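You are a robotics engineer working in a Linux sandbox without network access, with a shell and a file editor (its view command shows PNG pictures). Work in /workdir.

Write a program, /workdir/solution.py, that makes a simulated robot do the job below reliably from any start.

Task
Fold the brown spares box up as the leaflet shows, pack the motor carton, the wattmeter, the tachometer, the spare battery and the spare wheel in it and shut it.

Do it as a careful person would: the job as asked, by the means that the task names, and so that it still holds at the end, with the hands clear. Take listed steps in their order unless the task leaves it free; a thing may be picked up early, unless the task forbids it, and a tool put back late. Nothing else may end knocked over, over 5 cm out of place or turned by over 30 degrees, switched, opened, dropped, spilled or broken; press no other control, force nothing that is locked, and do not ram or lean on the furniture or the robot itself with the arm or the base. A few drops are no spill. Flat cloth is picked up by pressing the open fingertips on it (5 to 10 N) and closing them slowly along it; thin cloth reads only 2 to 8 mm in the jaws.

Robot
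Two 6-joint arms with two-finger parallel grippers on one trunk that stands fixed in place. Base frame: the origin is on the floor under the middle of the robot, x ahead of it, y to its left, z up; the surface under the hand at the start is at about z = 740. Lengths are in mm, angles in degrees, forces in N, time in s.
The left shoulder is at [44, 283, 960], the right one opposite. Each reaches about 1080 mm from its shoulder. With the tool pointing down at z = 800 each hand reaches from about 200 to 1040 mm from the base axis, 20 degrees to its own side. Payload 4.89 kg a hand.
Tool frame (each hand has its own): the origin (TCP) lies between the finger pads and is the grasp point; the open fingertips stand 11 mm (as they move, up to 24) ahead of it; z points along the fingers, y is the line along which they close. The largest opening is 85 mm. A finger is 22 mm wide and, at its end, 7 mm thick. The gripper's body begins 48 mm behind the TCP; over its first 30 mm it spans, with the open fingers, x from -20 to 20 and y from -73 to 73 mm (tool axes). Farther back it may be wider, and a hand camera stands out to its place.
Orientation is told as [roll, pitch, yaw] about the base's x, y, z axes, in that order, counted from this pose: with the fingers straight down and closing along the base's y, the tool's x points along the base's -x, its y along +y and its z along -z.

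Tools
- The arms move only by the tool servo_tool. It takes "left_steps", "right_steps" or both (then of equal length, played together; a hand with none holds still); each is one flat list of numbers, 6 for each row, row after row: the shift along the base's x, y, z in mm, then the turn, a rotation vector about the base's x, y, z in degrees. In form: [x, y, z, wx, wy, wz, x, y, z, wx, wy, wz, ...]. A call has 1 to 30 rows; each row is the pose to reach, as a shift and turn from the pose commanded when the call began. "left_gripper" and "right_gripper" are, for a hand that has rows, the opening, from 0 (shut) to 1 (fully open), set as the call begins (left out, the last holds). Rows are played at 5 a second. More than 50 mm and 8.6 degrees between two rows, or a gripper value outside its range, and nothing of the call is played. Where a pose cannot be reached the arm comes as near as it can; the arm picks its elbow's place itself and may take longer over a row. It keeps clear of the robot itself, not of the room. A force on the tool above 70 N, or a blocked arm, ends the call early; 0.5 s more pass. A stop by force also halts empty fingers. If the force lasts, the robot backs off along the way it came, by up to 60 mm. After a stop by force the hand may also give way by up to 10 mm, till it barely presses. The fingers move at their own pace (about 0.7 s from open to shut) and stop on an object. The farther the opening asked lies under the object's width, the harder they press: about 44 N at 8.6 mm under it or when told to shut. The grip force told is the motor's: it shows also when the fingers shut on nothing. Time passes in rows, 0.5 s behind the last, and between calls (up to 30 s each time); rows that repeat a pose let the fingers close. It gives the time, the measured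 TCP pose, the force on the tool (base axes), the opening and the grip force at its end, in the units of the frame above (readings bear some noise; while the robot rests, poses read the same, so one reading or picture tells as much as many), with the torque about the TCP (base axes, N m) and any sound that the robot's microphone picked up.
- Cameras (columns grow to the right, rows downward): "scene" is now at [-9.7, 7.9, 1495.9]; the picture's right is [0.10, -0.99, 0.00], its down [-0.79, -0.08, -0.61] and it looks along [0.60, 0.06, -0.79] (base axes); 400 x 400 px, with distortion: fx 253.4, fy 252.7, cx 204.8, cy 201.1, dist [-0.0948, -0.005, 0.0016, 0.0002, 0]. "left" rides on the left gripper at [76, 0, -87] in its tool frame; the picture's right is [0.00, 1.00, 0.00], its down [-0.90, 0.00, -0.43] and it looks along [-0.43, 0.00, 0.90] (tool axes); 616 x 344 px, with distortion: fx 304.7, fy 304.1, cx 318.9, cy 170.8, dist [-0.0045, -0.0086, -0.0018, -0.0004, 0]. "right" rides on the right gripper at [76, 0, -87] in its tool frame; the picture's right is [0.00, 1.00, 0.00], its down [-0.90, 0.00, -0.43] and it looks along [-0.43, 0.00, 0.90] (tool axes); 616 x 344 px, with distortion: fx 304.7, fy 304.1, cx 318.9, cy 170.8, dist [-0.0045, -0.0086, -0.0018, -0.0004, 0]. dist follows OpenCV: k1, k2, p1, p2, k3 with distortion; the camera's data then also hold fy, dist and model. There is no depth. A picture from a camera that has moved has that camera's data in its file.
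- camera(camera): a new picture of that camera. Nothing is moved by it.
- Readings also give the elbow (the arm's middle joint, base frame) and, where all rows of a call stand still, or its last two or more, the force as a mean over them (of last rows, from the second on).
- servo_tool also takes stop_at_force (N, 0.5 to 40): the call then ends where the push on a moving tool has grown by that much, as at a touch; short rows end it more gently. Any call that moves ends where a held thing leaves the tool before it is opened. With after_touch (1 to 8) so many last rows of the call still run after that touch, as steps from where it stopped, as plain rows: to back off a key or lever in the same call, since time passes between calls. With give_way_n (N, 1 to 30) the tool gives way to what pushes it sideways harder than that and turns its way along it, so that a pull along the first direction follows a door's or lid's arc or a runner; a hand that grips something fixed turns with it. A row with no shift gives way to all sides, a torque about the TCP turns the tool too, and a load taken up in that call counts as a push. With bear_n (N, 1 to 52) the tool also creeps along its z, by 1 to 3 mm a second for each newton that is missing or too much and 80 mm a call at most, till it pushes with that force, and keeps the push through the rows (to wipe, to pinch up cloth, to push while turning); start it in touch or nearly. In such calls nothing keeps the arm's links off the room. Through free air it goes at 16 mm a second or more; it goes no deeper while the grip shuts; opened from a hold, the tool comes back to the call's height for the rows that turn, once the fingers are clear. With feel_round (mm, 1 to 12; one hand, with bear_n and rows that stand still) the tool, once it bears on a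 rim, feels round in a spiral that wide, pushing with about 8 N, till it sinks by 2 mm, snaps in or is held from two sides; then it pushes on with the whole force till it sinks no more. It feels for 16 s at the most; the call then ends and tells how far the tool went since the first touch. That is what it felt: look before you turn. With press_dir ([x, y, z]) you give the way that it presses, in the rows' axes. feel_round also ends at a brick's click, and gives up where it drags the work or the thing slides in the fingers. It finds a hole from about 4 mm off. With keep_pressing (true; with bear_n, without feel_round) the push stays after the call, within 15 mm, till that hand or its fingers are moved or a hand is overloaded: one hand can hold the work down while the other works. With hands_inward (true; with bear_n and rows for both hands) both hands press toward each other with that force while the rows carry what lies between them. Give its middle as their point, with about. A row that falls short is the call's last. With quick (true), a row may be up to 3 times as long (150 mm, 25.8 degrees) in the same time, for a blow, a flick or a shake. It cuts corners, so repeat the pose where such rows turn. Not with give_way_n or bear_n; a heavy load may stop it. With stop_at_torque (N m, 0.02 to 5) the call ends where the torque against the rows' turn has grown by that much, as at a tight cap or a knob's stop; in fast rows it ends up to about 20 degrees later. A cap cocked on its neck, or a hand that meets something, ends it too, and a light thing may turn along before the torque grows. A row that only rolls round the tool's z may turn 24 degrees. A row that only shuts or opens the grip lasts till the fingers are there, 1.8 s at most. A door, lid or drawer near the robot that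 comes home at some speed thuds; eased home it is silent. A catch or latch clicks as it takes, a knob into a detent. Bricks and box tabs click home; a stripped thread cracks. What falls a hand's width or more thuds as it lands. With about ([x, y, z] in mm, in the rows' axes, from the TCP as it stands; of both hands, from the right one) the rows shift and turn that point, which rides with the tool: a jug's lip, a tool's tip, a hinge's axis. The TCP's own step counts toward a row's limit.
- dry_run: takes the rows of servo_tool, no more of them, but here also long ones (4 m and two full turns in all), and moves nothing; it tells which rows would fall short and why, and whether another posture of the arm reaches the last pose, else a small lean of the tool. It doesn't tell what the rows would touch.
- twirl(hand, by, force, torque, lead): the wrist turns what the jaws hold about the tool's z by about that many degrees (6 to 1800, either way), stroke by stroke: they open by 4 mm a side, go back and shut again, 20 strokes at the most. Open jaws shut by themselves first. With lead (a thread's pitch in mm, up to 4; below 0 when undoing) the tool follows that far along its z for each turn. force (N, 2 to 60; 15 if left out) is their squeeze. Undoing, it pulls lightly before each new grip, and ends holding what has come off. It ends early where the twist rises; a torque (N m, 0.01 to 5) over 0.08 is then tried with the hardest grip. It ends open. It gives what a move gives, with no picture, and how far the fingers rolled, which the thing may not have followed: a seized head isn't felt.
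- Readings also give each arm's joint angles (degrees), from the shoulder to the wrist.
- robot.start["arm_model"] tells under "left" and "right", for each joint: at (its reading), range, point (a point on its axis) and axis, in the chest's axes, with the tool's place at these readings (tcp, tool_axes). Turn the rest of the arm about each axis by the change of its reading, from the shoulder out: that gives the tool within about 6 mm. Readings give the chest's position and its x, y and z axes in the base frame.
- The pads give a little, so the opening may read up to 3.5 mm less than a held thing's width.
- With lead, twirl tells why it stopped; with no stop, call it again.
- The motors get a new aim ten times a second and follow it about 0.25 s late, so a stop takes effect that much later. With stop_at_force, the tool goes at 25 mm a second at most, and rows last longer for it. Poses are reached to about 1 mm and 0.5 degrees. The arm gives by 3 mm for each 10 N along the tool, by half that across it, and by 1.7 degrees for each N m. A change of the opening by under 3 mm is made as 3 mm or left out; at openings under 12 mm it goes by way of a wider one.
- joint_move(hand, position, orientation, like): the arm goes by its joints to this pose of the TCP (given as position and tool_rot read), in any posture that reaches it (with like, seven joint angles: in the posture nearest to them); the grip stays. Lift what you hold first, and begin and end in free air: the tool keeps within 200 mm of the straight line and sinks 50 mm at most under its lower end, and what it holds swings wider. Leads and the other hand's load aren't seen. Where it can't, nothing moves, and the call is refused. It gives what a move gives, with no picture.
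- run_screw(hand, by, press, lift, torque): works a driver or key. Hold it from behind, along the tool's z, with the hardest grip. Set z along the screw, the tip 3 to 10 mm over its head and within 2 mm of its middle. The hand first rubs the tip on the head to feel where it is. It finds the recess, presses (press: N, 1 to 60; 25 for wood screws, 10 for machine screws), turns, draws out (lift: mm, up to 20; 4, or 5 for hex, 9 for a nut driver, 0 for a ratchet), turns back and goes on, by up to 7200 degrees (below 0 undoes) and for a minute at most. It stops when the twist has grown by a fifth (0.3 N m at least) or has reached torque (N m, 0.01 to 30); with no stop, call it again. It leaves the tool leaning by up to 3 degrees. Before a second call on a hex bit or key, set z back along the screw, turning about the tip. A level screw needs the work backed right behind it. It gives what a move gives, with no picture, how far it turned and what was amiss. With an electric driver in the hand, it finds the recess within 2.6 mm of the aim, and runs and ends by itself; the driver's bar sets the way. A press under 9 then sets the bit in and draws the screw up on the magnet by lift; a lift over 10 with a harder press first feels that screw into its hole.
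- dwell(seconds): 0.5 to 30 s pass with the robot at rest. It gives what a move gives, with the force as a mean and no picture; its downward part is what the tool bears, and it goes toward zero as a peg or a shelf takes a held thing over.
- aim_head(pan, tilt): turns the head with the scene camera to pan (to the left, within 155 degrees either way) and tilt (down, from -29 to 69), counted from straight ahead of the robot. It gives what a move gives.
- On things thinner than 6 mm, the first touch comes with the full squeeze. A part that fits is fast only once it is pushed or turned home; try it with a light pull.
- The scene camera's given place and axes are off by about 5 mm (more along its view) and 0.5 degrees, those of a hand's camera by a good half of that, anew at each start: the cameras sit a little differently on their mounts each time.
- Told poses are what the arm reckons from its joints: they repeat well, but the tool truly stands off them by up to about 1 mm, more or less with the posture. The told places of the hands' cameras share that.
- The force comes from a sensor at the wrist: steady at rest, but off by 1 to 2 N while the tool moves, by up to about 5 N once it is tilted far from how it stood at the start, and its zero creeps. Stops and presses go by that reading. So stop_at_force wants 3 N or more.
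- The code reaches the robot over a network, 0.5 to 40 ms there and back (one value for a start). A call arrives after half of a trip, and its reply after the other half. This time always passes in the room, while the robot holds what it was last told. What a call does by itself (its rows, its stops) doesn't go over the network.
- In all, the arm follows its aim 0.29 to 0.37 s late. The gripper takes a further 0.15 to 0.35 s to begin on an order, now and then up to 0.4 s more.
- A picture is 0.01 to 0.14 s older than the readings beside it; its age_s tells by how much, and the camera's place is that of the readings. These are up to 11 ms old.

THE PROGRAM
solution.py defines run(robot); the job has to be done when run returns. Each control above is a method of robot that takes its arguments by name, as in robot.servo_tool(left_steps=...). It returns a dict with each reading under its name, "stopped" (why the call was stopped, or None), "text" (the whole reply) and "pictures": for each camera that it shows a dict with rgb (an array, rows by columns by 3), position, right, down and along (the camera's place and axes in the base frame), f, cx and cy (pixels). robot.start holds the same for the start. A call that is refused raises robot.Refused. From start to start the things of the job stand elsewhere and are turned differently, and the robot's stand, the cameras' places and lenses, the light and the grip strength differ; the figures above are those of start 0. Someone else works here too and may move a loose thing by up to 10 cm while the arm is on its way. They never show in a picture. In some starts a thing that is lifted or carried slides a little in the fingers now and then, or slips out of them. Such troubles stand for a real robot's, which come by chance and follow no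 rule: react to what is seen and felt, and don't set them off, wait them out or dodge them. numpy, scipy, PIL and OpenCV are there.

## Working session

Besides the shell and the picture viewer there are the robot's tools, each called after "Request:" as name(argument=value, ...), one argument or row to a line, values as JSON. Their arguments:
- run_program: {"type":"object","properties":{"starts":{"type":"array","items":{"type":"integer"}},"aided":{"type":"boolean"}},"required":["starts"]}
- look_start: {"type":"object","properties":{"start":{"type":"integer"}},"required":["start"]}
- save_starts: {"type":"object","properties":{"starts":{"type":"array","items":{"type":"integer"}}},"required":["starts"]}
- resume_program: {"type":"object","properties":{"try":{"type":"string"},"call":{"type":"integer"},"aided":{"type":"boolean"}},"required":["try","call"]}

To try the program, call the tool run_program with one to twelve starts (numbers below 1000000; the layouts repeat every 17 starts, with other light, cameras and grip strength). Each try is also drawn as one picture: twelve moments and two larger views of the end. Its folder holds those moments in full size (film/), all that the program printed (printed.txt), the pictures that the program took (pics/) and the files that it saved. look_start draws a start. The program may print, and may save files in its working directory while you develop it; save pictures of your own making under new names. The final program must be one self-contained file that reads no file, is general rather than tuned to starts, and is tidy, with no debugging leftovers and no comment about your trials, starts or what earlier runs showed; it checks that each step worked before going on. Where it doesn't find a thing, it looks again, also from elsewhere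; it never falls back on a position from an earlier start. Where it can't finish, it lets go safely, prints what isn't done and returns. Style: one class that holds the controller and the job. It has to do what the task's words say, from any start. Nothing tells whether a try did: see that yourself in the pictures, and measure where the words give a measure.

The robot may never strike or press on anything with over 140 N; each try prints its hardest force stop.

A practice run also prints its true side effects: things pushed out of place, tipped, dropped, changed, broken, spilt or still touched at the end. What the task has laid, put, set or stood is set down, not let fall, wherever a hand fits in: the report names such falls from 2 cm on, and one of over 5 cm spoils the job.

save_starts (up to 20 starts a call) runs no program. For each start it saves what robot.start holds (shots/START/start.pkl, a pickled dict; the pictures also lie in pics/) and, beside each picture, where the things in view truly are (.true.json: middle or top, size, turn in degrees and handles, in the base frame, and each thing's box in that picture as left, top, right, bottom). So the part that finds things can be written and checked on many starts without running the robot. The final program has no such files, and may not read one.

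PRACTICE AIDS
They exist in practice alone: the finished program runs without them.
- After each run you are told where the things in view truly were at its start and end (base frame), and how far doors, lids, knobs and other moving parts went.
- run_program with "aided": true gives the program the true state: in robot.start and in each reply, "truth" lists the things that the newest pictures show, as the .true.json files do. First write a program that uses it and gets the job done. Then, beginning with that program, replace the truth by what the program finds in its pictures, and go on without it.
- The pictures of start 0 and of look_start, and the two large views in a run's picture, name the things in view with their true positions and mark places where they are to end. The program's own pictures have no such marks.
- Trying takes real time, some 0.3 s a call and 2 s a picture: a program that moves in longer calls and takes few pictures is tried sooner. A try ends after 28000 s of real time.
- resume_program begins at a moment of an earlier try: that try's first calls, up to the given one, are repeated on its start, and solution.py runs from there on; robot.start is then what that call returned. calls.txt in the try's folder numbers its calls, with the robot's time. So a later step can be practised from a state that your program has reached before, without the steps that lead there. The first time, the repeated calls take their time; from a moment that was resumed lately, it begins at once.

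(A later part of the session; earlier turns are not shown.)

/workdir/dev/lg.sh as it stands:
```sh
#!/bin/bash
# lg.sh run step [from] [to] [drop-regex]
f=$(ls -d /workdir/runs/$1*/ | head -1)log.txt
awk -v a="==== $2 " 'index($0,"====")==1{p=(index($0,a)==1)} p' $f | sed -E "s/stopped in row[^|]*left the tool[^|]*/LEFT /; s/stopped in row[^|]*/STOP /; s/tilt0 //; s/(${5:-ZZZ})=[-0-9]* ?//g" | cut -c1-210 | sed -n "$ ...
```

Request:
run_program(
  starts=[14,16,4,2,9,11],
  aided=true,
)

```text
start 14: the program ran to its end; ended at 863 s after 379 calls; force stops 0; side effects: none; picture: runs/049_start14/film.png
truly, at the start (base frame, mm): brown spares box middle [628.0, -81.0, 756.0], turned -180.0 degrees; motor carton middle [716.0, 273.0, 766.0], turned -90.0 degrees; brown spares box inside top [628.0, -83.0, 758.0], turned -180.0 degrees; wattmeter middle [626.0, 272.0, 765.0], turned -90.0 degrees; tachometer middle [536.0, 272.0, 765.0], turned -90.0 degrees; spare battery middle [820.0, 174.0, 757.0], turned 91.0 degrees; spare wheel middle [546.0, 174.0, 763.0], turned -90.0 degrees; brown spares box back wall middle [628.0, -204.0, 756.0], turned to -0.0 degrees (shut 90.0, open 0.0); brown spares box left back ear middle [746.0, -203.0, 756.0], turned to 0.0 degrees (shut 90.0, open 0.0); packing board middle [623.0, -123.0, 747.0], turned -90.0 degrees; brown spares box left side middle [746.0, -80.0, 756.0], turned to 0.0 degrees (shut 90.0, open 0.0); brown spares box lid middle [629.0, -322.0, 756.0], turned to 0.0 degrees (shut 90.0, open 0.0); brown spares box right back ear middle [510.0, -204.0, 756.0], turned to 0.0 degrees (shut 90.0, open 0.0); brown spares box left lid wing middle [737.0, -325.0, 756.0], turned to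 0.0 degrees (shut 90.0, open 0.0); brown spares box right side middle [510.0, -82.0, 756.0], turned to 0.0 degrees (shut 90.0, open 0.0); spares box leaflet middle [937.0, -146.0, 873.0], turned -93.0 degrees
truly, at the end (base frame, mm): brown spares box middle [645.0, -86.0, 756.0], turned -179.0 degrees; motor carton middle [595.0, -54.0, 769.0], turned -179.0 degrees; brown spares box inside top [645.0, -88.0, 758.0], turned -179.0 degrees; wattmeter middle [703.0, -135.0, 768.0], turned -88.0 degrees; tachometer middle [589.0, -136.0, 768.0], turned -90.0 degrees; spare battery middle [642.0, -132.0, 775.0], turned 91.0 degrees; spare wheel middle [674.0, -41.0, 766.0], turned -120.0 degrees; brown spares box wall top middle [643.0, 7.0, 810.0], turned to 84.5 degrees (shut 90.0, open 0.0); brown spares box lid middle [645.0, -93.0, 808.0], turned to 93.4 degrees (shut 90.0, open 0.0); brown spares box front wall middle [643.0, 11.0, 783.0], turned to 89.5 degrees (shut 90.0, open 0.0); brown spares box inner wall middle [643.0, 3.0, 784.0], turned to 94.7 degrees (shut 90.0, open 0.0); brown spares box lid flap middle [643.0, -1.0, 784.0], turned to 86.4 degrees (shut 90.0, open 0.0); brown spares box right lid wing middle [559.0, -92.0, 787.0], turned to 93.8 degrees (shut 90.0, open 0.0); brown spares box left lid wing middle [731.0, -88.0, 787.0], turned to 93.7 degrees (shut 90.0, open 0.0); brown spares box right side middle [553.0, -88.0, 783.0], turned to 89.5 degrees (shut 90.0, open 0.0); brown spares box left side middle [737.0, -84.0, 783.0], turned to 89.5 degrees (shut 90.0, open 0.0)
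truly, parts that move: brown spares box back wall turns from 90 (shut) to 0 (open) degrees: -0 at the start, -0 to 90.5 on the way, 36.1 at the end; brown spares box left back ear turns from 90 (shut) to 0 (open) degrees: 0 at the start, -26 to 146.5 on the way, 84.5 at the end; brown spares box left side turns from 90 (shut) to 0 (open) degrees: 0 at the start, 0 to 145.7 on the way, 89.5 at the end; brown spares box lid turns from 90 (shut) to 0 (open) degrees: 0 at the start, -0.2 to 93.4 on the way, 93.4 at the end; brown spares box right back ear turns from 90 (shut) to 0 (open) degrees: 0 at the start, -27.9 to 146.6 on the way, 84.5 at the end; brown spares box left lid wing turns from 90 (shut) to 0 (open) degrees: 0 at the start, 0 to 160.5 on the way, 93.7 at the end; brown spares box right side turns from 90 (shut) to 0 (open) degrees: 0 at the start, 0 to 146.7 on the way, 89.5 at the end; brown spares box right lid wing turns from 90 (shut) to 0 (open) degrees: 0 at the start, 0 to 160.7 on the way, 93.8 at the end
Trying to pack the spare battery: the spare battery was not gripped squarely.
The box is folded, packed and shut.
t=863

start 16: the program ran to its end; ended at 302 s after 131 calls; force stops 0; side effects: none; picture: runs/049_start16/film.png
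truly, at the start (base frame, mm): brown spares box middle [470.0, -579.0, 756.0], turned 135.0 degrees; motor carton middle [783.0, -392.0, 766.0], turned -135.0 degrees; brown spares box inside top [468.0, -580.0, 758.0], turned 135.0 degrees; wattmeter middle [719.0, -329.0, 765.0], turned -135.0 degrees; tachometer middle [655.0, -265.0, 765.0], turned -135.0 degrees; spare battery middle [721.0, -535.0, 766.0], turned 131.0 degrees; spare wheel middle [593.0, -342.0, 763.0], turned -135.0 degrees; brown spares box back wall middle [383.0, -666.0, 756.0], turned to -0.0 degrees (shut 90.0, open 0.0); brown spares box right side middle [386.0, -495.0, 756.0], turned to 0.0 degrees (shut 90.0, open 0.0); brown spares box right back ear middle [300.0, -582.0, 756.0], turned to 0.0 degrees (shut 90.0, open 0.0); packing board middle [437.0, -605.0, 747.0], turned -135.0 degrees; brown spares box left side middle [553.0, -662.0, 756.0], turned to 0.0 degrees (shut 90.0, open 0.0); brown spares box left back ear middle [467.0, -749.0, 756.0], turned to 0.0 degrees (shut 90.0, open 0.0); brown spares box lid middle [299.0, -750.0, 756.0], turned to 0.0 degrees (shut 90.0, open 0.0); brown spares box front wall middle [557.0, -492.0, 756.0], turned to -0.0 degrees (shut 90.0, open 0.0); brown spares box right front ear middle [473.0, -409.0, 756.0], turned to -0.0 degrees (shut 90.0, open 0.0)
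truly, at the end (base frame, mm): brown spares box middle [454.0, -386.0, 756.0], turned 143.0 degrees; motor carton middle [783.0, -393.0, 766.0], turned -135.0 degrees; brown spares box inside top [453.0, -388.0, 758.0], turned 143.0 degrees; wattmeter middle [719.0, -329.0, 765.0], turned -135.0 degrees; tachometer middle [678.0, -230.0, 765.0], turned -132.0 degrees; spare battery middle [234.0, -975.0, 766.0], turned 45.0 degrees; spare wheel middle [165.0, -903.0, 763.0], turned -166.0 degrees; brown spares box right back ear middle [299.0, -422.0, 782.0], turned to -12.5 degrees (shut 90.0, open 0.0); brown spares box right side middle [377.0, -329.0, 783.0], turned to 80.3 degrees (shut 90.0, open 0.0); brown spares box back wall middle [379.0, -485.0, 757.0], turned to 0.1 degrees (shut 90.0, open 0.0); brown spares box right front ear middle [458.0, -269.0, 788.0], turned to 84.4 degrees (shut 90.0, open 0.0); brown spares box left back ear middle [468.0, -550.0, 776.0], turned to 0.2 degrees (shut 90.0, open 0.0); brown spares box right lid wing middle [220.0, -517.0, 757.0], turned to 1.2 degrees (shut 90.0, open 0.0); brown spares box lid middle [308.0, -579.0, 757.0], turned to -0.1 degrees (shut 90.0, open 0.0); brown spares box left side middle [542.0, -453.0, 776.0], turned to 45.9 degrees (shut 90.0, open 0.0); brown spares box left front ear middle [589.0, -358.0, 794.0], turned to 67.4 degrees (shut 90.0, open 0.0)
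truly, parts that move: brown spares box back wall turns from 90 (shut) to 0 (open) degrees: -0 at the start, -1.2 to 0.2 on the way, 0.1 at the end; brown spares box right side turns from 90 (shut) to 0 (open) degrees: 0 at the start, 0 to 147.1 on the way, 80.3 at the end; brown spares box right back ear turns from 90 (shut) to 0 (open) degrees: 0 at the start, -28.8 to 0 on the way, -12.5 at the end; brown spares box left side turns from 90 (shut) to 0 (open) degrees: 0 at the start, 0 to 102.8 on the way, 45.9 at the end; brown spares box left back ear turns from 90 (shut) to 0 (open) degrees: 0 at the start, 0 to 0.3 on the way, 0.2 at the end; brown spares box lid turns from 90 (shut) to 0 (open) degrees: 0 at the start, -0.1 to 0 on the way, -0.1 at the end; brown spares box front wall turns from 90 (shut) to 0 (open) degrees: -0 at the start, -0 to 0.3 on the way, 0.1 at the end; brown spares box right front ear turns from 90 (shut) to 0 (open) degrees: -0 at the start, -28.8 to 148.2 on the way, 84.4 at the end
Trying to fold the near back ear: there is no room to hold the card down.
Trying to fold the near back ear: there is no room to hold the card down.
Trying to fold the near back ear: there is no room to hold the card down.
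Trying to fold the near back ear: there is no room to hold the card down.
Not done: fold the near back ear, fold the far back ear, fold and lock the front wall, make way for the lid, fold the back wall, lay the lid back, fold the near wing, fold the far wing, fold the flap, stand the lid up, pack the motor carton, pack the wattmeter, pack the tachometer, spread the meters, pack the spare battery, pack the spare wheel, check the packing, shut the lid.
t=302

start 4: the program ran to its end; ended at 869 s after 397 calls; force stops 0; side effects: none; picture: runs/049_start4/film.png
truly, at the start (base frame, mm): brown spares box middle [696.0, -43.0, 756.0], turned -180.0 degrees; motor carton middle [783.0, 311.0, 766.0], turned -90.0 degrees; brown spares box inside top [696.0, -45.0, 758.0], turned -180.0 degrees; wattmeter middle [693.0, 310.0, 765.0], turned -90.0 degrees; tachometer middle [603.0, 309.0, 765.0], turned -90.0 degrees; spare battery middle [871.0, 191.0, 761.0], turned 80.0 degrees; spare wheel middle [614.0, 211.0, 763.0], turned -90.0 degrees; brown spares box right back ear middle [579.0, -167.0, 756.0], turned to 0.0 degrees (shut 90.0, open 0.0); brown spares box right side middle [577.0, -44.0, 756.0], turned to 0.0 degrees (shut 90.0, open 0.0); brown spares box right lid wing middle [590.0, -289.0, 756.0], turned to 0.0 degrees (shut 90.0, open 0.0); brown spares box back wall middle [697.0, -167.0, 756.0], turned to -0.0 degrees (shut 90.0, open 0.0); packing board middle [691.0, -85.0, 747.0], turned -90.0 degrees; brown spares box lid middle [698.0, -285.0, 756.0], turned to 0.0 degrees (shut 90.0, open 0.0); brown spares box right front ear middle [577.0, 78.0, 756.0], turned to -0.0 degrees (shut 90.0, open 0.0); brown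 spares box front wall middle [695.0, 80.0, 756.0], turned to -0.0 degrees (shut 90.0, open 0.0); brown spares box left back ear middle [815.0, -165.0, 756.0], turned to 0.0 degrees (shut 90.0, open 0.0)
truly, at the end (base frame, mm): brown spares box middle [647.0, -55.0, 756.0], turned -180.0 degrees; motor carton middle [600.0, -23.0, 769.0], turned -180.0 degrees; brown spares box inside top [647.0, -56.0, 758.0], turned -180.0 degrees; wattmeter middle [703.0, -103.0, 768.0], turned -88.0 degrees; tachometer middle [589.0, -103.0, 768.0], turned -91.0 degrees; spare battery middle [659.0, -93.0, 775.0], turned 90.0 degrees; spare wheel middle [677.0, -10.0, 766.0], turned -120.0 degrees; brown spares box wall top middle [646.0, 39.0, 810.0], turned to 85.8 degrees (shut 90.0, open 0.0); brown spares box lid middle [647.0, -62.0, 808.0], turned to 93.2 degrees (shut 90.0, open 0.0); brown spares box front wall middle [646.0, 42.0, 783.0], turned to 89.5 degrees (shut 90.0, open 0.0); brown spares box inner wall middle [646.0, 35.0, 784.0], turned to 93.4 degrees (shut 90.0, open 0.0); brown spares box lid flap middle [646.0, 31.0, 784.0], turned to 86.7 degrees (shut 90.0, open 0.0); brown spares box left lid wing middle [733.0, -58.0, 787.0], turned to 94.2 degrees (shut 90.0, open 0.0); brown spares box right lid wing middle [561.0, -59.0, 787.0], turned to 91.3 degrees (shut 90.0, open 0.0); brown spares box left side middle [739.0, -54.0, 783.0], turned to 89.4 degrees (shut 90.0, open 0.0); brown spares box right side middle [555.0, -55.0, 783.0], turned to 89.4 degrees (shut 90.0, open 0.0)
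truly, parts that move: brown spares box right back ear turns from 90 (shut) to 0 (open) degrees: 0 at the start, -28 to 149.5 on the way, 85.2 at the end; brown spares box right side turns from 90 (shut) to 0 (open) degrees: 0 at the start, 0 to 146.9 on the way, 89.4 at the end; brown spares box right lid wing turns from 90 (shut) to 0 (open) degrees: 0 at the start, 0 to 156.5 on the way, 91.3 at the end; brown spares box back wall turns from 90 (shut) to 0 (open) degrees: -0 at the start, -0.1 to 90.5 on the way, 36 at the end; brown spares box lid turns from 90 (shut) to 0 (open) degrees: 0 at the start, -0.1 to 93.2 on the way, 93.2 at the end; brown spares box right front ear turns from 90 (shut) to 0 (open) degrees: -0 at the start, -28.1 to 149.5 on the way, 89.6 at the end; brown spares box front wall turns from 90 (shut) to 0 (open) degrees: -0 at the start, -0 to 93.3 on the way, 89.5 at the end; brown spares box left back ear turns from 90 (shut) to 0 (open) degrees: 0 at the start, -27.8 to 147.4 on the way, 84.6 at the end
Trying to pack the tachometer: the tachometer was not gripped squarely.
The box is folded, packed and shut.
t=869

start 2: the program ran to its end; ended at 924 s after 415 calls; force stops 0; side effects: none; picture: runs/049_start2/film.png
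truly, at the start (base frame, mm): brown spares box middle [735.0, -49.0, 756.0], turned -179.0 degrees; motor carton middle [818.0, 306.0, 766.0], turned -89.0 degrees; brown spares box inside top [735.0, -50.0, 758.0], turned -179.0 degrees; wattmeter middle [728.0, 304.0, 765.0], turned -89.0 degrees; tachometer middle [638.0, 303.0, 765.0], turned -89.0 degrees; spare battery middle [890.0, 234.0, 766.0], turned -61.0 degrees; spare wheel middle [650.0, 205.0, 763.0], turned -89.0 degrees; brown spares box right side middle [617.0, -51.0, 756.0], turned to 0.0 degrees (shut 90.0, open 0.0); brown spares box right back ear middle [619.0, -174.0, 756.0], turned to 0.0 degrees (shut 90.0, open 0.0); brown spares box right front ear middle [615.0, 71.0, 756.0], turned to -0.0 degrees (shut 90.0, open 0.0); packing board middle [731.0, -91.0, 747.0], turned -89.0 degrees; brown spares box back wall middle [737.0, -172.0, 756.0], turned to -0.0 degrees (shut 90.0, open 0.0); brown spares box right lid wing middle [632.0, -296.0, 756.0], turned to 0.0 degrees (shut 90.0, open 0.0); brown spares box front wall middle [733.0, 74.0, 756.0], turned to -0.0 degrees (shut 90.0, open 0.0); brown spares box lid middle [740.0, -290.0, 756.0], turned to 0.0 degrees (shut 90.0, open 0.0); brown spares box wall top middle [732.0, 104.0, 756.0], turned to -0.0 degrees (shut 90.0, open 0.0)
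truly, at the end (base frame, mm): brown spares box middle [686.0, -49.0, 756.0], turned -179.0 degrees; motor carton middle [638.0, -17.0, 769.0], turned -179.0 degrees; brown spares box inside top [686.0, -51.0, 758.0], turned -179.0 degrees; wattmeter middle [742.0, -99.0, 768.0], turned -88.0 degrees; tachometer middle [628.0, -98.0, 768.0], turned -90.0 degrees; spare battery middle [688.0, -86.0, 769.0], turned 91.0 degrees; spare wheel middle [714.0, -4.0, 766.0], turned -119.0 degrees; brown spares box wall top middle [684.0, 44.0, 810.0], turned to 86.6 degrees (shut 90.0, open 0.0); brown spares box lid middle [686.0, -56.0, 807.0], turned to 93.6 degrees (shut 90.0, open 0.0); brown spares box front wall middle [684.0, 48.0, 783.0], turned to 89.5 degrees (shut 90.0, open 0.0); brown spares box inner wall middle [684.0, 41.0, 784.0], turned to 92.7 degrees (shut 90.0, open 0.0); brown spares box lid flap middle [684.0, 36.0, 783.0], turned to 86.3 degrees (shut 90.0, open 0.0); brown spares box left lid wing middle [771.0, -52.0, 787.0], turned to 95.7 degrees (shut 90.0, open 0.0); brown spares box right lid wing middle [600.0, -55.0, 786.0], turned to 92.0 degrees (shut 90.0, open 0.0); brown spares box right side middle [594.0, -51.0, 783.0], turned to 89.5 degrees (shut 90.0, open 0.0); brown spares box left side middle [777.0, -48.0, 783.0], turned to 89.5 degrees (shut 90.0, open 0.0)
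truly, parts that move: brown spares box right side turns from 90 (shut) to 0 (open) degrees: 0 at the start, 0 to 146.4 on the way, 89.5 at the end; brown spares box right back ear turns from 90 (shut) to 0 (open) degrees: 0 at the start, -27.9 to 148.9 on the way, 85 at the end; brown spares box right front ear turns from 90 (shut) to 0 (open) degrees: -0 at the start, -27.9 to 148.5 on the way, 89.6 at the end; brown spares box back wall turns from 90 (shut) to 0 (open) degrees: -0 at the start, -0.3 to 90.5 on the way, 36 at the end; brown spares box right lid wing turns from 90 (shut) to 0 (open) degrees: 0 at the start, 0 to 157.6 on the way, 92 at the end; brown spares box front wall turns from 90 (shut) to 0 (open) degrees: -0 at the start, -0 to 93.2 on the way, 89.5 at the end; brown spares box lid turns from 90 (shut) to 0 (open) degrees: 0 at the start, -0.1 to 93.6 on the way, 93.6 at the end; brown spares box wall top turns from 90 (shut) to 0 (open) degrees: -0 at the start, -0 to 87.9 on the way, 86.6 at the end
Trying to pack the spare battery: the spare battery slipped from the fingers.
Trying to pack the spare battery: the spare battery was not gripped squarely.
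The box is folded, packed and shut.
t=924

start 9: the program ran to its end; ended at 894 s after 393 calls; force stops 0; side effects: none; picture: runs/049_start9/film.png
truly, at the start (base frame, mm): brown spares box middle [685.0, -108.0, 756.0], turned 178.0 degrees; motor carton middle [784.0, 242.0, 766.0], turned -92.0 degrees; brown spares box inside top [685.0, -110.0, 758.0], turned 178.0 degrees; wattmeter middle [694.0, 245.0, 765.0], turned -92.0 degrees; tachometer middle [604.0, 247.0, 765.0], turned -92.0 degrees; spare battery middle [850.0, 135.0, 766.0], turned -89.0 degrees; spare wheel middle [612.0, 149.0, 763.0], turned -92.0 degrees; brown spares box right back ear middle [563.0, -227.0, 756.0], turned to 0.0 degrees (shut 90.0, open 0.0); brown spares box right side middle [567.0, -105.0, 756.0], turned to 0.0 degrees (shut 90.0, open 0.0); brown spares box back wall middle [681.0, -231.0, 756.0], turned to -0.0 degrees (shut 90.0, open 0.0); brown spares box right lid wing middle [570.0, -350.0, 756.0], turned to 0.0 degrees (shut 90.0, open 0.0); packing board middle [678.0, -150.0, 747.0], turned -92.0 degrees; brown spares box right front ear middle [570.0, 18.0, 756.0], turned to -0.0 degrees (shut 90.0, open 0.0); brown spares box lid middle [678.0, -349.0, 756.0], turned to 0.0 degrees (shut 90.0, open 0.0); brown spares box front wall middle [688.0, 15.0, 756.0], turned to -0.0 degrees (shut 90.0, open 0.0); brown spares box left back ear middle [799.0, -234.0, 756.0], turned to 0.0 degrees (shut 90.0, open 0.0)
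truly, at the end (base frame, mm): brown spares box middle [634.0, -137.0, 756.0], turned 178.0 degrees; motor carton middle [588.0, -105.0, 769.0], turned 178.0 degrees; brown spares box inside top [634.0, -139.0, 758.0], turned 178.0 degrees; wattmeter middle [686.0, -190.0, 768.0], turned -91.0 degrees; tachometer middle [573.0, -183.0, 768.0], turned -94.0 degrees; spare battery middle [630.0, -175.0, 769.0], turned 88.0 degrees; spare wheel middle [664.0, -94.0, 766.0], turned -122.0 degrees; brown spares box wall top middle [637.0, -44.0, 810.0], turned to 83.0 degrees (shut 90.0, open 0.0); brown spares box lid middle [634.0, -144.0, 808.0], turned to 92.9 degrees (shut 90.0, open 0.0); brown spares box front wall middle [637.0, -40.0, 783.0], turned to 89.5 degrees (shut 90.0, open 0.0); brown spares box inner wall middle [637.0, -47.0, 784.0], turned to 96.2 degrees (shut 90.0, open 0.0); brown spares box lid flap middle [637.0, -52.0, 784.0], turned to 87.0 degrees (shut 90.0, open 0.0); brown spares box left lid wing middle [719.0, -144.0, 787.0], turned to 95.3 degrees (shut 90.0, open 0.0); brown spares box right lid wing middle [547.0, -137.0, 787.0], turned to 90.2 degrees (shut 90.0, open 0.0); brown spares box right side middle [542.0, -134.0, 783.0], turned to 89.4 degrees (shut 90.0, open 0.0); brown spares box left side middle [726.0, -140.0, 783.0], turned to 89.4 degrees (shut 90.0, open 0.0)
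truly, parts that move: brown spares box right back ear turns from 90 (shut) to 0 (open) degrees: 0 at the start, -25 to 150.1 on the way, 85.6 at the end; brown spares box right side turns from 90 (shut) to 0 (open) degrees: 0 at the start, 0 to 145.3 on the way, 89.4 at the end; brown spares box back wall turns from 90 (shut) to 0 (open) degrees: -0 at the start, -0.1 to 90.5 on the way, 36.1 at the end; brown spares box right lid wing turns from 90 (shut) to 0 (open) degrees: 0 at the start, 0 to 155 on the way, 90.2 at the end; brown spares box right front ear turns from 90 (shut) to 0 (open) degrees: -0 at the start, -25 to 151.6 on the way, 89.6 at the end; brown spares box lid turns from 90 (shut) to 0 (open) degrees: 0 at the start, -0.1 to 92.9 on the way, 92.9 at the end; brown spares box front wall turns from 90 (shut) to 0 (open) degrees: -0 at the start, -0 to 93.3 on the way, 89.5 at the end; brown spares box left back ear turns from 90 (shut) to 0 (open) degrees: 0 at the start, -27.9 to 146.2 on the way, 84.4 at the end
The box is folded, packed and shut.
t=894

start 11: the program ran to its end; ended at 872 s after 382 calls; force stops 0; side effects: none; picture: runs/049_start11/film.png
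truly, at the start (base frame, mm): brown spares box middle [744.0, -6.0, 756.0], turned -179.0 degrees; motor carton middle [830.0, 349.0, 766.0], turned -89.0 degrees; brown spares box inside top [744.0, -7.0, 758.0], turned -179.0 degrees; wattmeter middle [740.0, 348.0, 765.0], turned -89.0 degrees; tachometer middle [650.0, 346.0, 765.0], turned -89.0 degrees; spare battery middle [812.0, 251.0, 766.0], turned -173.0 degrees; spare wheel middle [661.0, 248.0, 763.0], turned -89.0 degrees; brown spares box right side middle [626.0, -7.0, 756.0], turned to 0.0 degrees (shut 90.0, open 0.0); brown spares box right back ear middle [628.0, -130.0, 756.0], turned to 0.0 degrees (shut 90.0, open 0.0); brown spares box right front ear middle [625.0, 115.0, 756.0], turned to -0.0 degrees (shut 90.0, open 0.0); brown spares box back wall middle [746.0, -129.0, 756.0], turned to -0.0 degrees (shut 90.0, open 0.0); packing board middle [740.0, -48.0, 747.0], turned -89.0 degrees; brown spares box right lid wing middle [640.0, -252.0, 756.0], turned to 0.0 degrees (shut 90.0, open 0.0); brown spares box lid middle [748.0, -247.0, 756.0], turned to 0.0 degrees (shut 90.0, open 0.0); brown spares box front wall middle [743.0, 118.0, 756.0], turned to -0.0 degrees (shut 90.0, open 0.0); brown spares box wall top middle [742.0, 147.0, 756.0], turned to -0.0 degrees (shut 90.0, open 0.0)
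truly, at the end (base frame, mm): brown spares box middle [683.0, -2.0, 756.0], turned -170.0 degrees; motor carton middle [630.0, 21.0, 769.0], turned 10.0 degrees; brown spares box inside top [683.0, -3.0, 758.0], turned -170.0 degrees; wattmeter middle [747.0, -40.0, 768.0], turned -79.0 degrees; tachometer middle [635.0, -60.0, 768.0], turned -82.0 degrees; spare battery middle [690.0, -47.0, 769.0], turned 100.0 degrees; spare wheel middle [703.0, 48.0, 766.0], turned -120.0 degrees; brown spares box wall top middle [667.0, 91.0, 810.0], turned to 84.9 degrees (shut 90.0, open 0.0); brown spares box lid middle [684.0, -9.0, 808.0], turned to 93.1 degrees (shut 90.0, open 0.0); brown spares box front wall middle [667.0, 94.0, 783.0], turned to 89.5 degrees (shut 90.0, open 0.0); brown spares box inner wall middle [668.0, 87.0, 784.0], turned to 94.3 degrees (shut 90.0, open 0.0); brown spares box lid flap middle [669.0, 82.0, 785.0], turned to 86.7 degrees (shut 90.0, open 0.0); brown spares box right lid wing middle [599.0, -20.0, 787.0], turned to 92.8 degrees (shut 90.0, open 0.0); brown spares box left lid wing middle [768.0, 9.0, 787.0], turned to 94.1 degrees (shut 90.0, open 0.0); brown spares box right side middle [592.0, -17.0, 783.0], turned to 89.4 degrees (shut 90.0, open 0.0); brown spares box left side middle [773.0, 14.0, 783.0], turned to 89.4 degrees (shut 90.0, open 0.0)
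truly, parts that move: brown spares box right side turns from 90 (shut) to 0 (open) degrees: 0 at the start, 0 to 145.4 on the way, 89.4 at the end; brown spares box right back ear turns from 90 (shut) to 0 (open) degrees: 0 at the start, -25.4 to 147.9 on the way, 84.9 at the end; brown spares box right front ear turns from 90 (shut) to 0 (open) degrees: -0 at the start, -25.4 to 151.3 on the way, 89.6 at the end; brown spares box back wall turns from 90 (shut) to 0 (open) degrees: -0 at the start, -0 to 90.5 on the way, 35.7 at the end; brown spares box right lid wing turns from 90 (shut) to 0 (open) degrees: 0 at the start, 0 to 158.9 on the way, 92.8 at the end; brown spares box lid turns from 90 (shut) to 0 (open) degrees: 0 at the start, -0.1 to 93.1 on the way, 93.1 at the end; brown spares box front wall turns from 90 (shut) to 0 (open) degrees: -0 at the start, -0 to 93.9 on the way, 89.5 at the end; brown spares box wall top turns from 90 (shut) to 0 (open) degrees: -0 at the start, -0 to 86 on the way, 84.9 at the end
The box is folded, packed and shut.
t=872
```

```bash
cd /workdir; D='BW|FW|IW|L|LBE|LF|LFE|LLW|RBE|RFE|RLW|WT'; dev/lg.sh 049_start16 3 1 200 "\b($D)" | grep -v "lower  \|let_go\|PIC\|GRASP\|pick_spare" | cut -c1-170;  dev/lg.sh 049_start16 4 1 200 "\b($D)" | cut -c1-170; dev/lg.sh 049_start16 5 1 200 "\b($D)" | cut -c1-170
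```

```text
==== 3 make way for the walls (call 41)
    PLACE [ 481.8 -393.8  -18. ] by [-122.4  140.1] on board [-116.4  182.4] 27 ['spare battery', 'spare wheel']
 42  97.7 make_room      L tip[-420.9  182.6  170.7] F[ 0.8 -0.2  0.4] o0.0 | err[-0.3  1.4 -0.3] RS=85
 43 101.5 hover_over     R tip[145.4 206.5  85.1] F[0.1 0.4 0.3] o85.1 | err[-0.3  1.4 -0.3] RS=85
    SPARES batt[143.2 206.7]e[-2.5  3.5 -0.1]
 49 113.9 carry          R tip[ 106.  -445.8   80.7] F[ 0.   0.4 -1.2] o34.0 | err[-0.3  1.4 -0.3] RS=85
    SPARES batt[ 105.6 -447.6]e[0.9 1.2 0.8]
 55 128.0 hover_over     R tip[-80.6 256.7  84.3] F[-0.2  0.1 -0.1] o85.1 | err[-0.3  1.4 -0.3] RS=85
    SPARES watt[  0.6 353.1]e[-0.5  1.9  0.3] whee[-80.  257.3]e[  0.9   2.6 -59.1]
 61 140.8 carry          R tip[   5.7 -444.    80.6] F[ 0.1  0.4 -0.3] o51.1 | err[-0.3  1.4 -0.3] RS=85
    SPARES batt[ 105.1 -447.7]e[ 0.5  1.4 -0. ] whee[   5.4 -444.2]e[  0.5   1.6 -13.2]
 67 153.6 picture_from   R tip[-59.9 -89.6 219.6] F[ 0.2  0.1 -0.2] o85.1 | err[-0.3  1.4 -0.3] RS=85
    FIT [ 470.8 -579.9  -44.1] (262, 0) NFE=-12 NBE=-13 NS=86 | err[-1.2  1.1 -0.1] RS=85
 69 158.1 slide_box      R tip[-92.6 -25.5  80.4] F[ 0.3 -0.1  0.1] o50.3 | err[-1.2  1.1 -0.1] RS=85
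    FIT [ 471.6 -580.6  -44.2] (40, 0) NFE=-14 NBE=-13 NS=85 | err[-0.4  0.4 -0.2] RS=85
 71 161.1 slide_box      R tip[-93.3 -24.7  24.1] F[0.  0.3 0.1] o50.3 | err[-0.4  0.4 -0.2] RS=85
 72 162.8 slide_box      R tip[-91.4 -24.6  24. ] F[-0.2  0.1 -0.3] o3.0 | err[ 0.6 -0.6 -0.2] RS=90
 73 166.5 slide_box      R tip[-91.3 -24.5  24.5] F[-0.2 -0.2 -0.3] o3.0 | err[0.8 0.2 0. ] RS=90
 74 168.5 slide_box      R tip[-91.3 -24.5  24.5] F[-0.1 -0.1  0. ] o40.0 | err[0.8 0.2 0. ] RS=85
 75 169.8 slide_box      R tip[-91.3 -24.5  94.1] F[-0.2  0.  -0.5] o40.0 | err[0.8 0.2 0. ] RS=85
==== 4 learn the left camera (call 75)
==== 5 fold the far side (call 75)
 76 174.3 picture_from   R tip[-60.2 -89.8 219.5] F[ 0.4  0.2 -0.4] o85.1 | err[0.8 0.2 0. ] RS=85
 77 PIC right
    FIT [ 480.5 -393.3  -17.9] (182, 0) NFE=-14 NBE=-13 NS=83 | err[-0.5  0.7  0.1] RS=85
    PIN left [-30.  65.   6.] [  0. -25.  -0.] strain -132
 78 177.7 hold_for       R tip[164.  -24.5   5.6] F[0.4 0.3 0.1] o60.3 | err[-0.5  0.7  0.1] 
 79 180.8 pin            L tip[-31.3  65.5  12.7] F[-0.2 -0.5  0.1] o0.0 | err[-0.5  0.7  0.1] RS=85
 80 182.6 pin            L tip[-30.9  65.4   3.3] F[-9.2  3.4 28.3] o0.0 | err[-0.5  0.7  0.1] tilt2 RS=85
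 81 PIC right
    FIT [ 481.6 -393.6  -17.7] (39, 0) NFE=-14 NBE=-13 NS=83 | err[0.6 0.4 0.3] tilt2 RS=85
 82 183.7 lift_edge      R tip[162.5 -23.8   5.3] F[ 0.   0.  -0.1] o60.3 | err[-0.4  0.4  0.3] tilt2 RS=85
 83 185.8 lift_edge      R tip[161.4 -23.4  -5. ] F[-1.3  0.2  1.8] o60.3 STOP | err[-0.4  1.4  0.3] tilt2 RS=85
 84 188.7 lift_edge      R tip[157.4 -24.4  -4. ] F[ 9.7 -2.5  0.3] o59.9 | err[0.6 1.4 0.3] tilt2 RS=85
 85 193.6 lift_edge      R tip[152.7 -26.9  12.5] F[10.4 -4.7  0.3] o60.7 | err[2.6 0.4 1.3] tilt8 LS=1 RS=85
 86 195.4 lift_edge      R tip[143.5 -28.9  31.9] F[15.9 -9.3  3.7] o61.4 | err[ 6.6 -1.6  3.3] tilt14 LS=1 RS=85
 89 205.5 fold_panel     R tip[ 69.4 -25.   17.1] F[ 3.7 -2.6  2.4] o62.5 | err[28.6 -8.6 19.3] tilt1 LS=103 RS=84
 90 207.3 fold_panel     R tip[138.4 -23.8  27.6] F[ 0.2  0.1 -0.3] o60.7 | err[28.6 -8.6 19.3] tilt2 LS=58 RS=84
 91 208.3 fold_panel     R tip[145.9 -24.   27.8] F[ 0.   0.  -0.2] o60.7 | err[28.6 -8.6 19.3] tilt2 LS=58 RS=84
 92 209.8 unpin          L tip[-32.1  65.4  83.3] F[-0.3 -0.6 -0.8] o0.0 | err[28.6 -8.6 20.3] LS=58 RS=84
 93 213.9 picture_from   R tip[  0.4 -60.4 219.3] F[ 0.3 -0.2 -0.1] o85.1 | err[28.6 -8.6 20.3] LS=58 RS=84
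 94 PIC right
    FIT [ 472.6 -404.2  -18.1] (12, 23) NFE=-14 NBE=-13 NS=83 FFE=-11 FBE=-10 FS=85 | err[ 19.6 -19.2  19.9] LS=58 RS=84
    FIT [ 488.8 -371.3  -37.8] (38, 11) NFE=-14 NBE=-13 NS=83 FFE=-10 FBE=-3 FS=84 | err[35.8 13.7  0.2] LS=58 RS=84
 95 218.2 picture_from   R tip[-30.1 -59.3 260.2] F[ 0.6 -0.  -0.2] o85.1 | err[28.6 -8.6 20.3] LS=58 RS=84
 96 PIC right
    FIT [ 464.8 -391.   -17.1] (9, 93) NFE=-14 NBE=-13 NS=83 FFE=-11 FBE=-10 FS=84 | err[11.8 -6.  20.9] LS=58 RS=84
    FIT [ 457.7 -387.6  -38.8] (97, 9) NFE=-14 NBE=-13 NS=83 FFE=-8 FBE=-8 FS=72 | err[ 4.7 -2.6 -0.8] LS=58 RS=84
```

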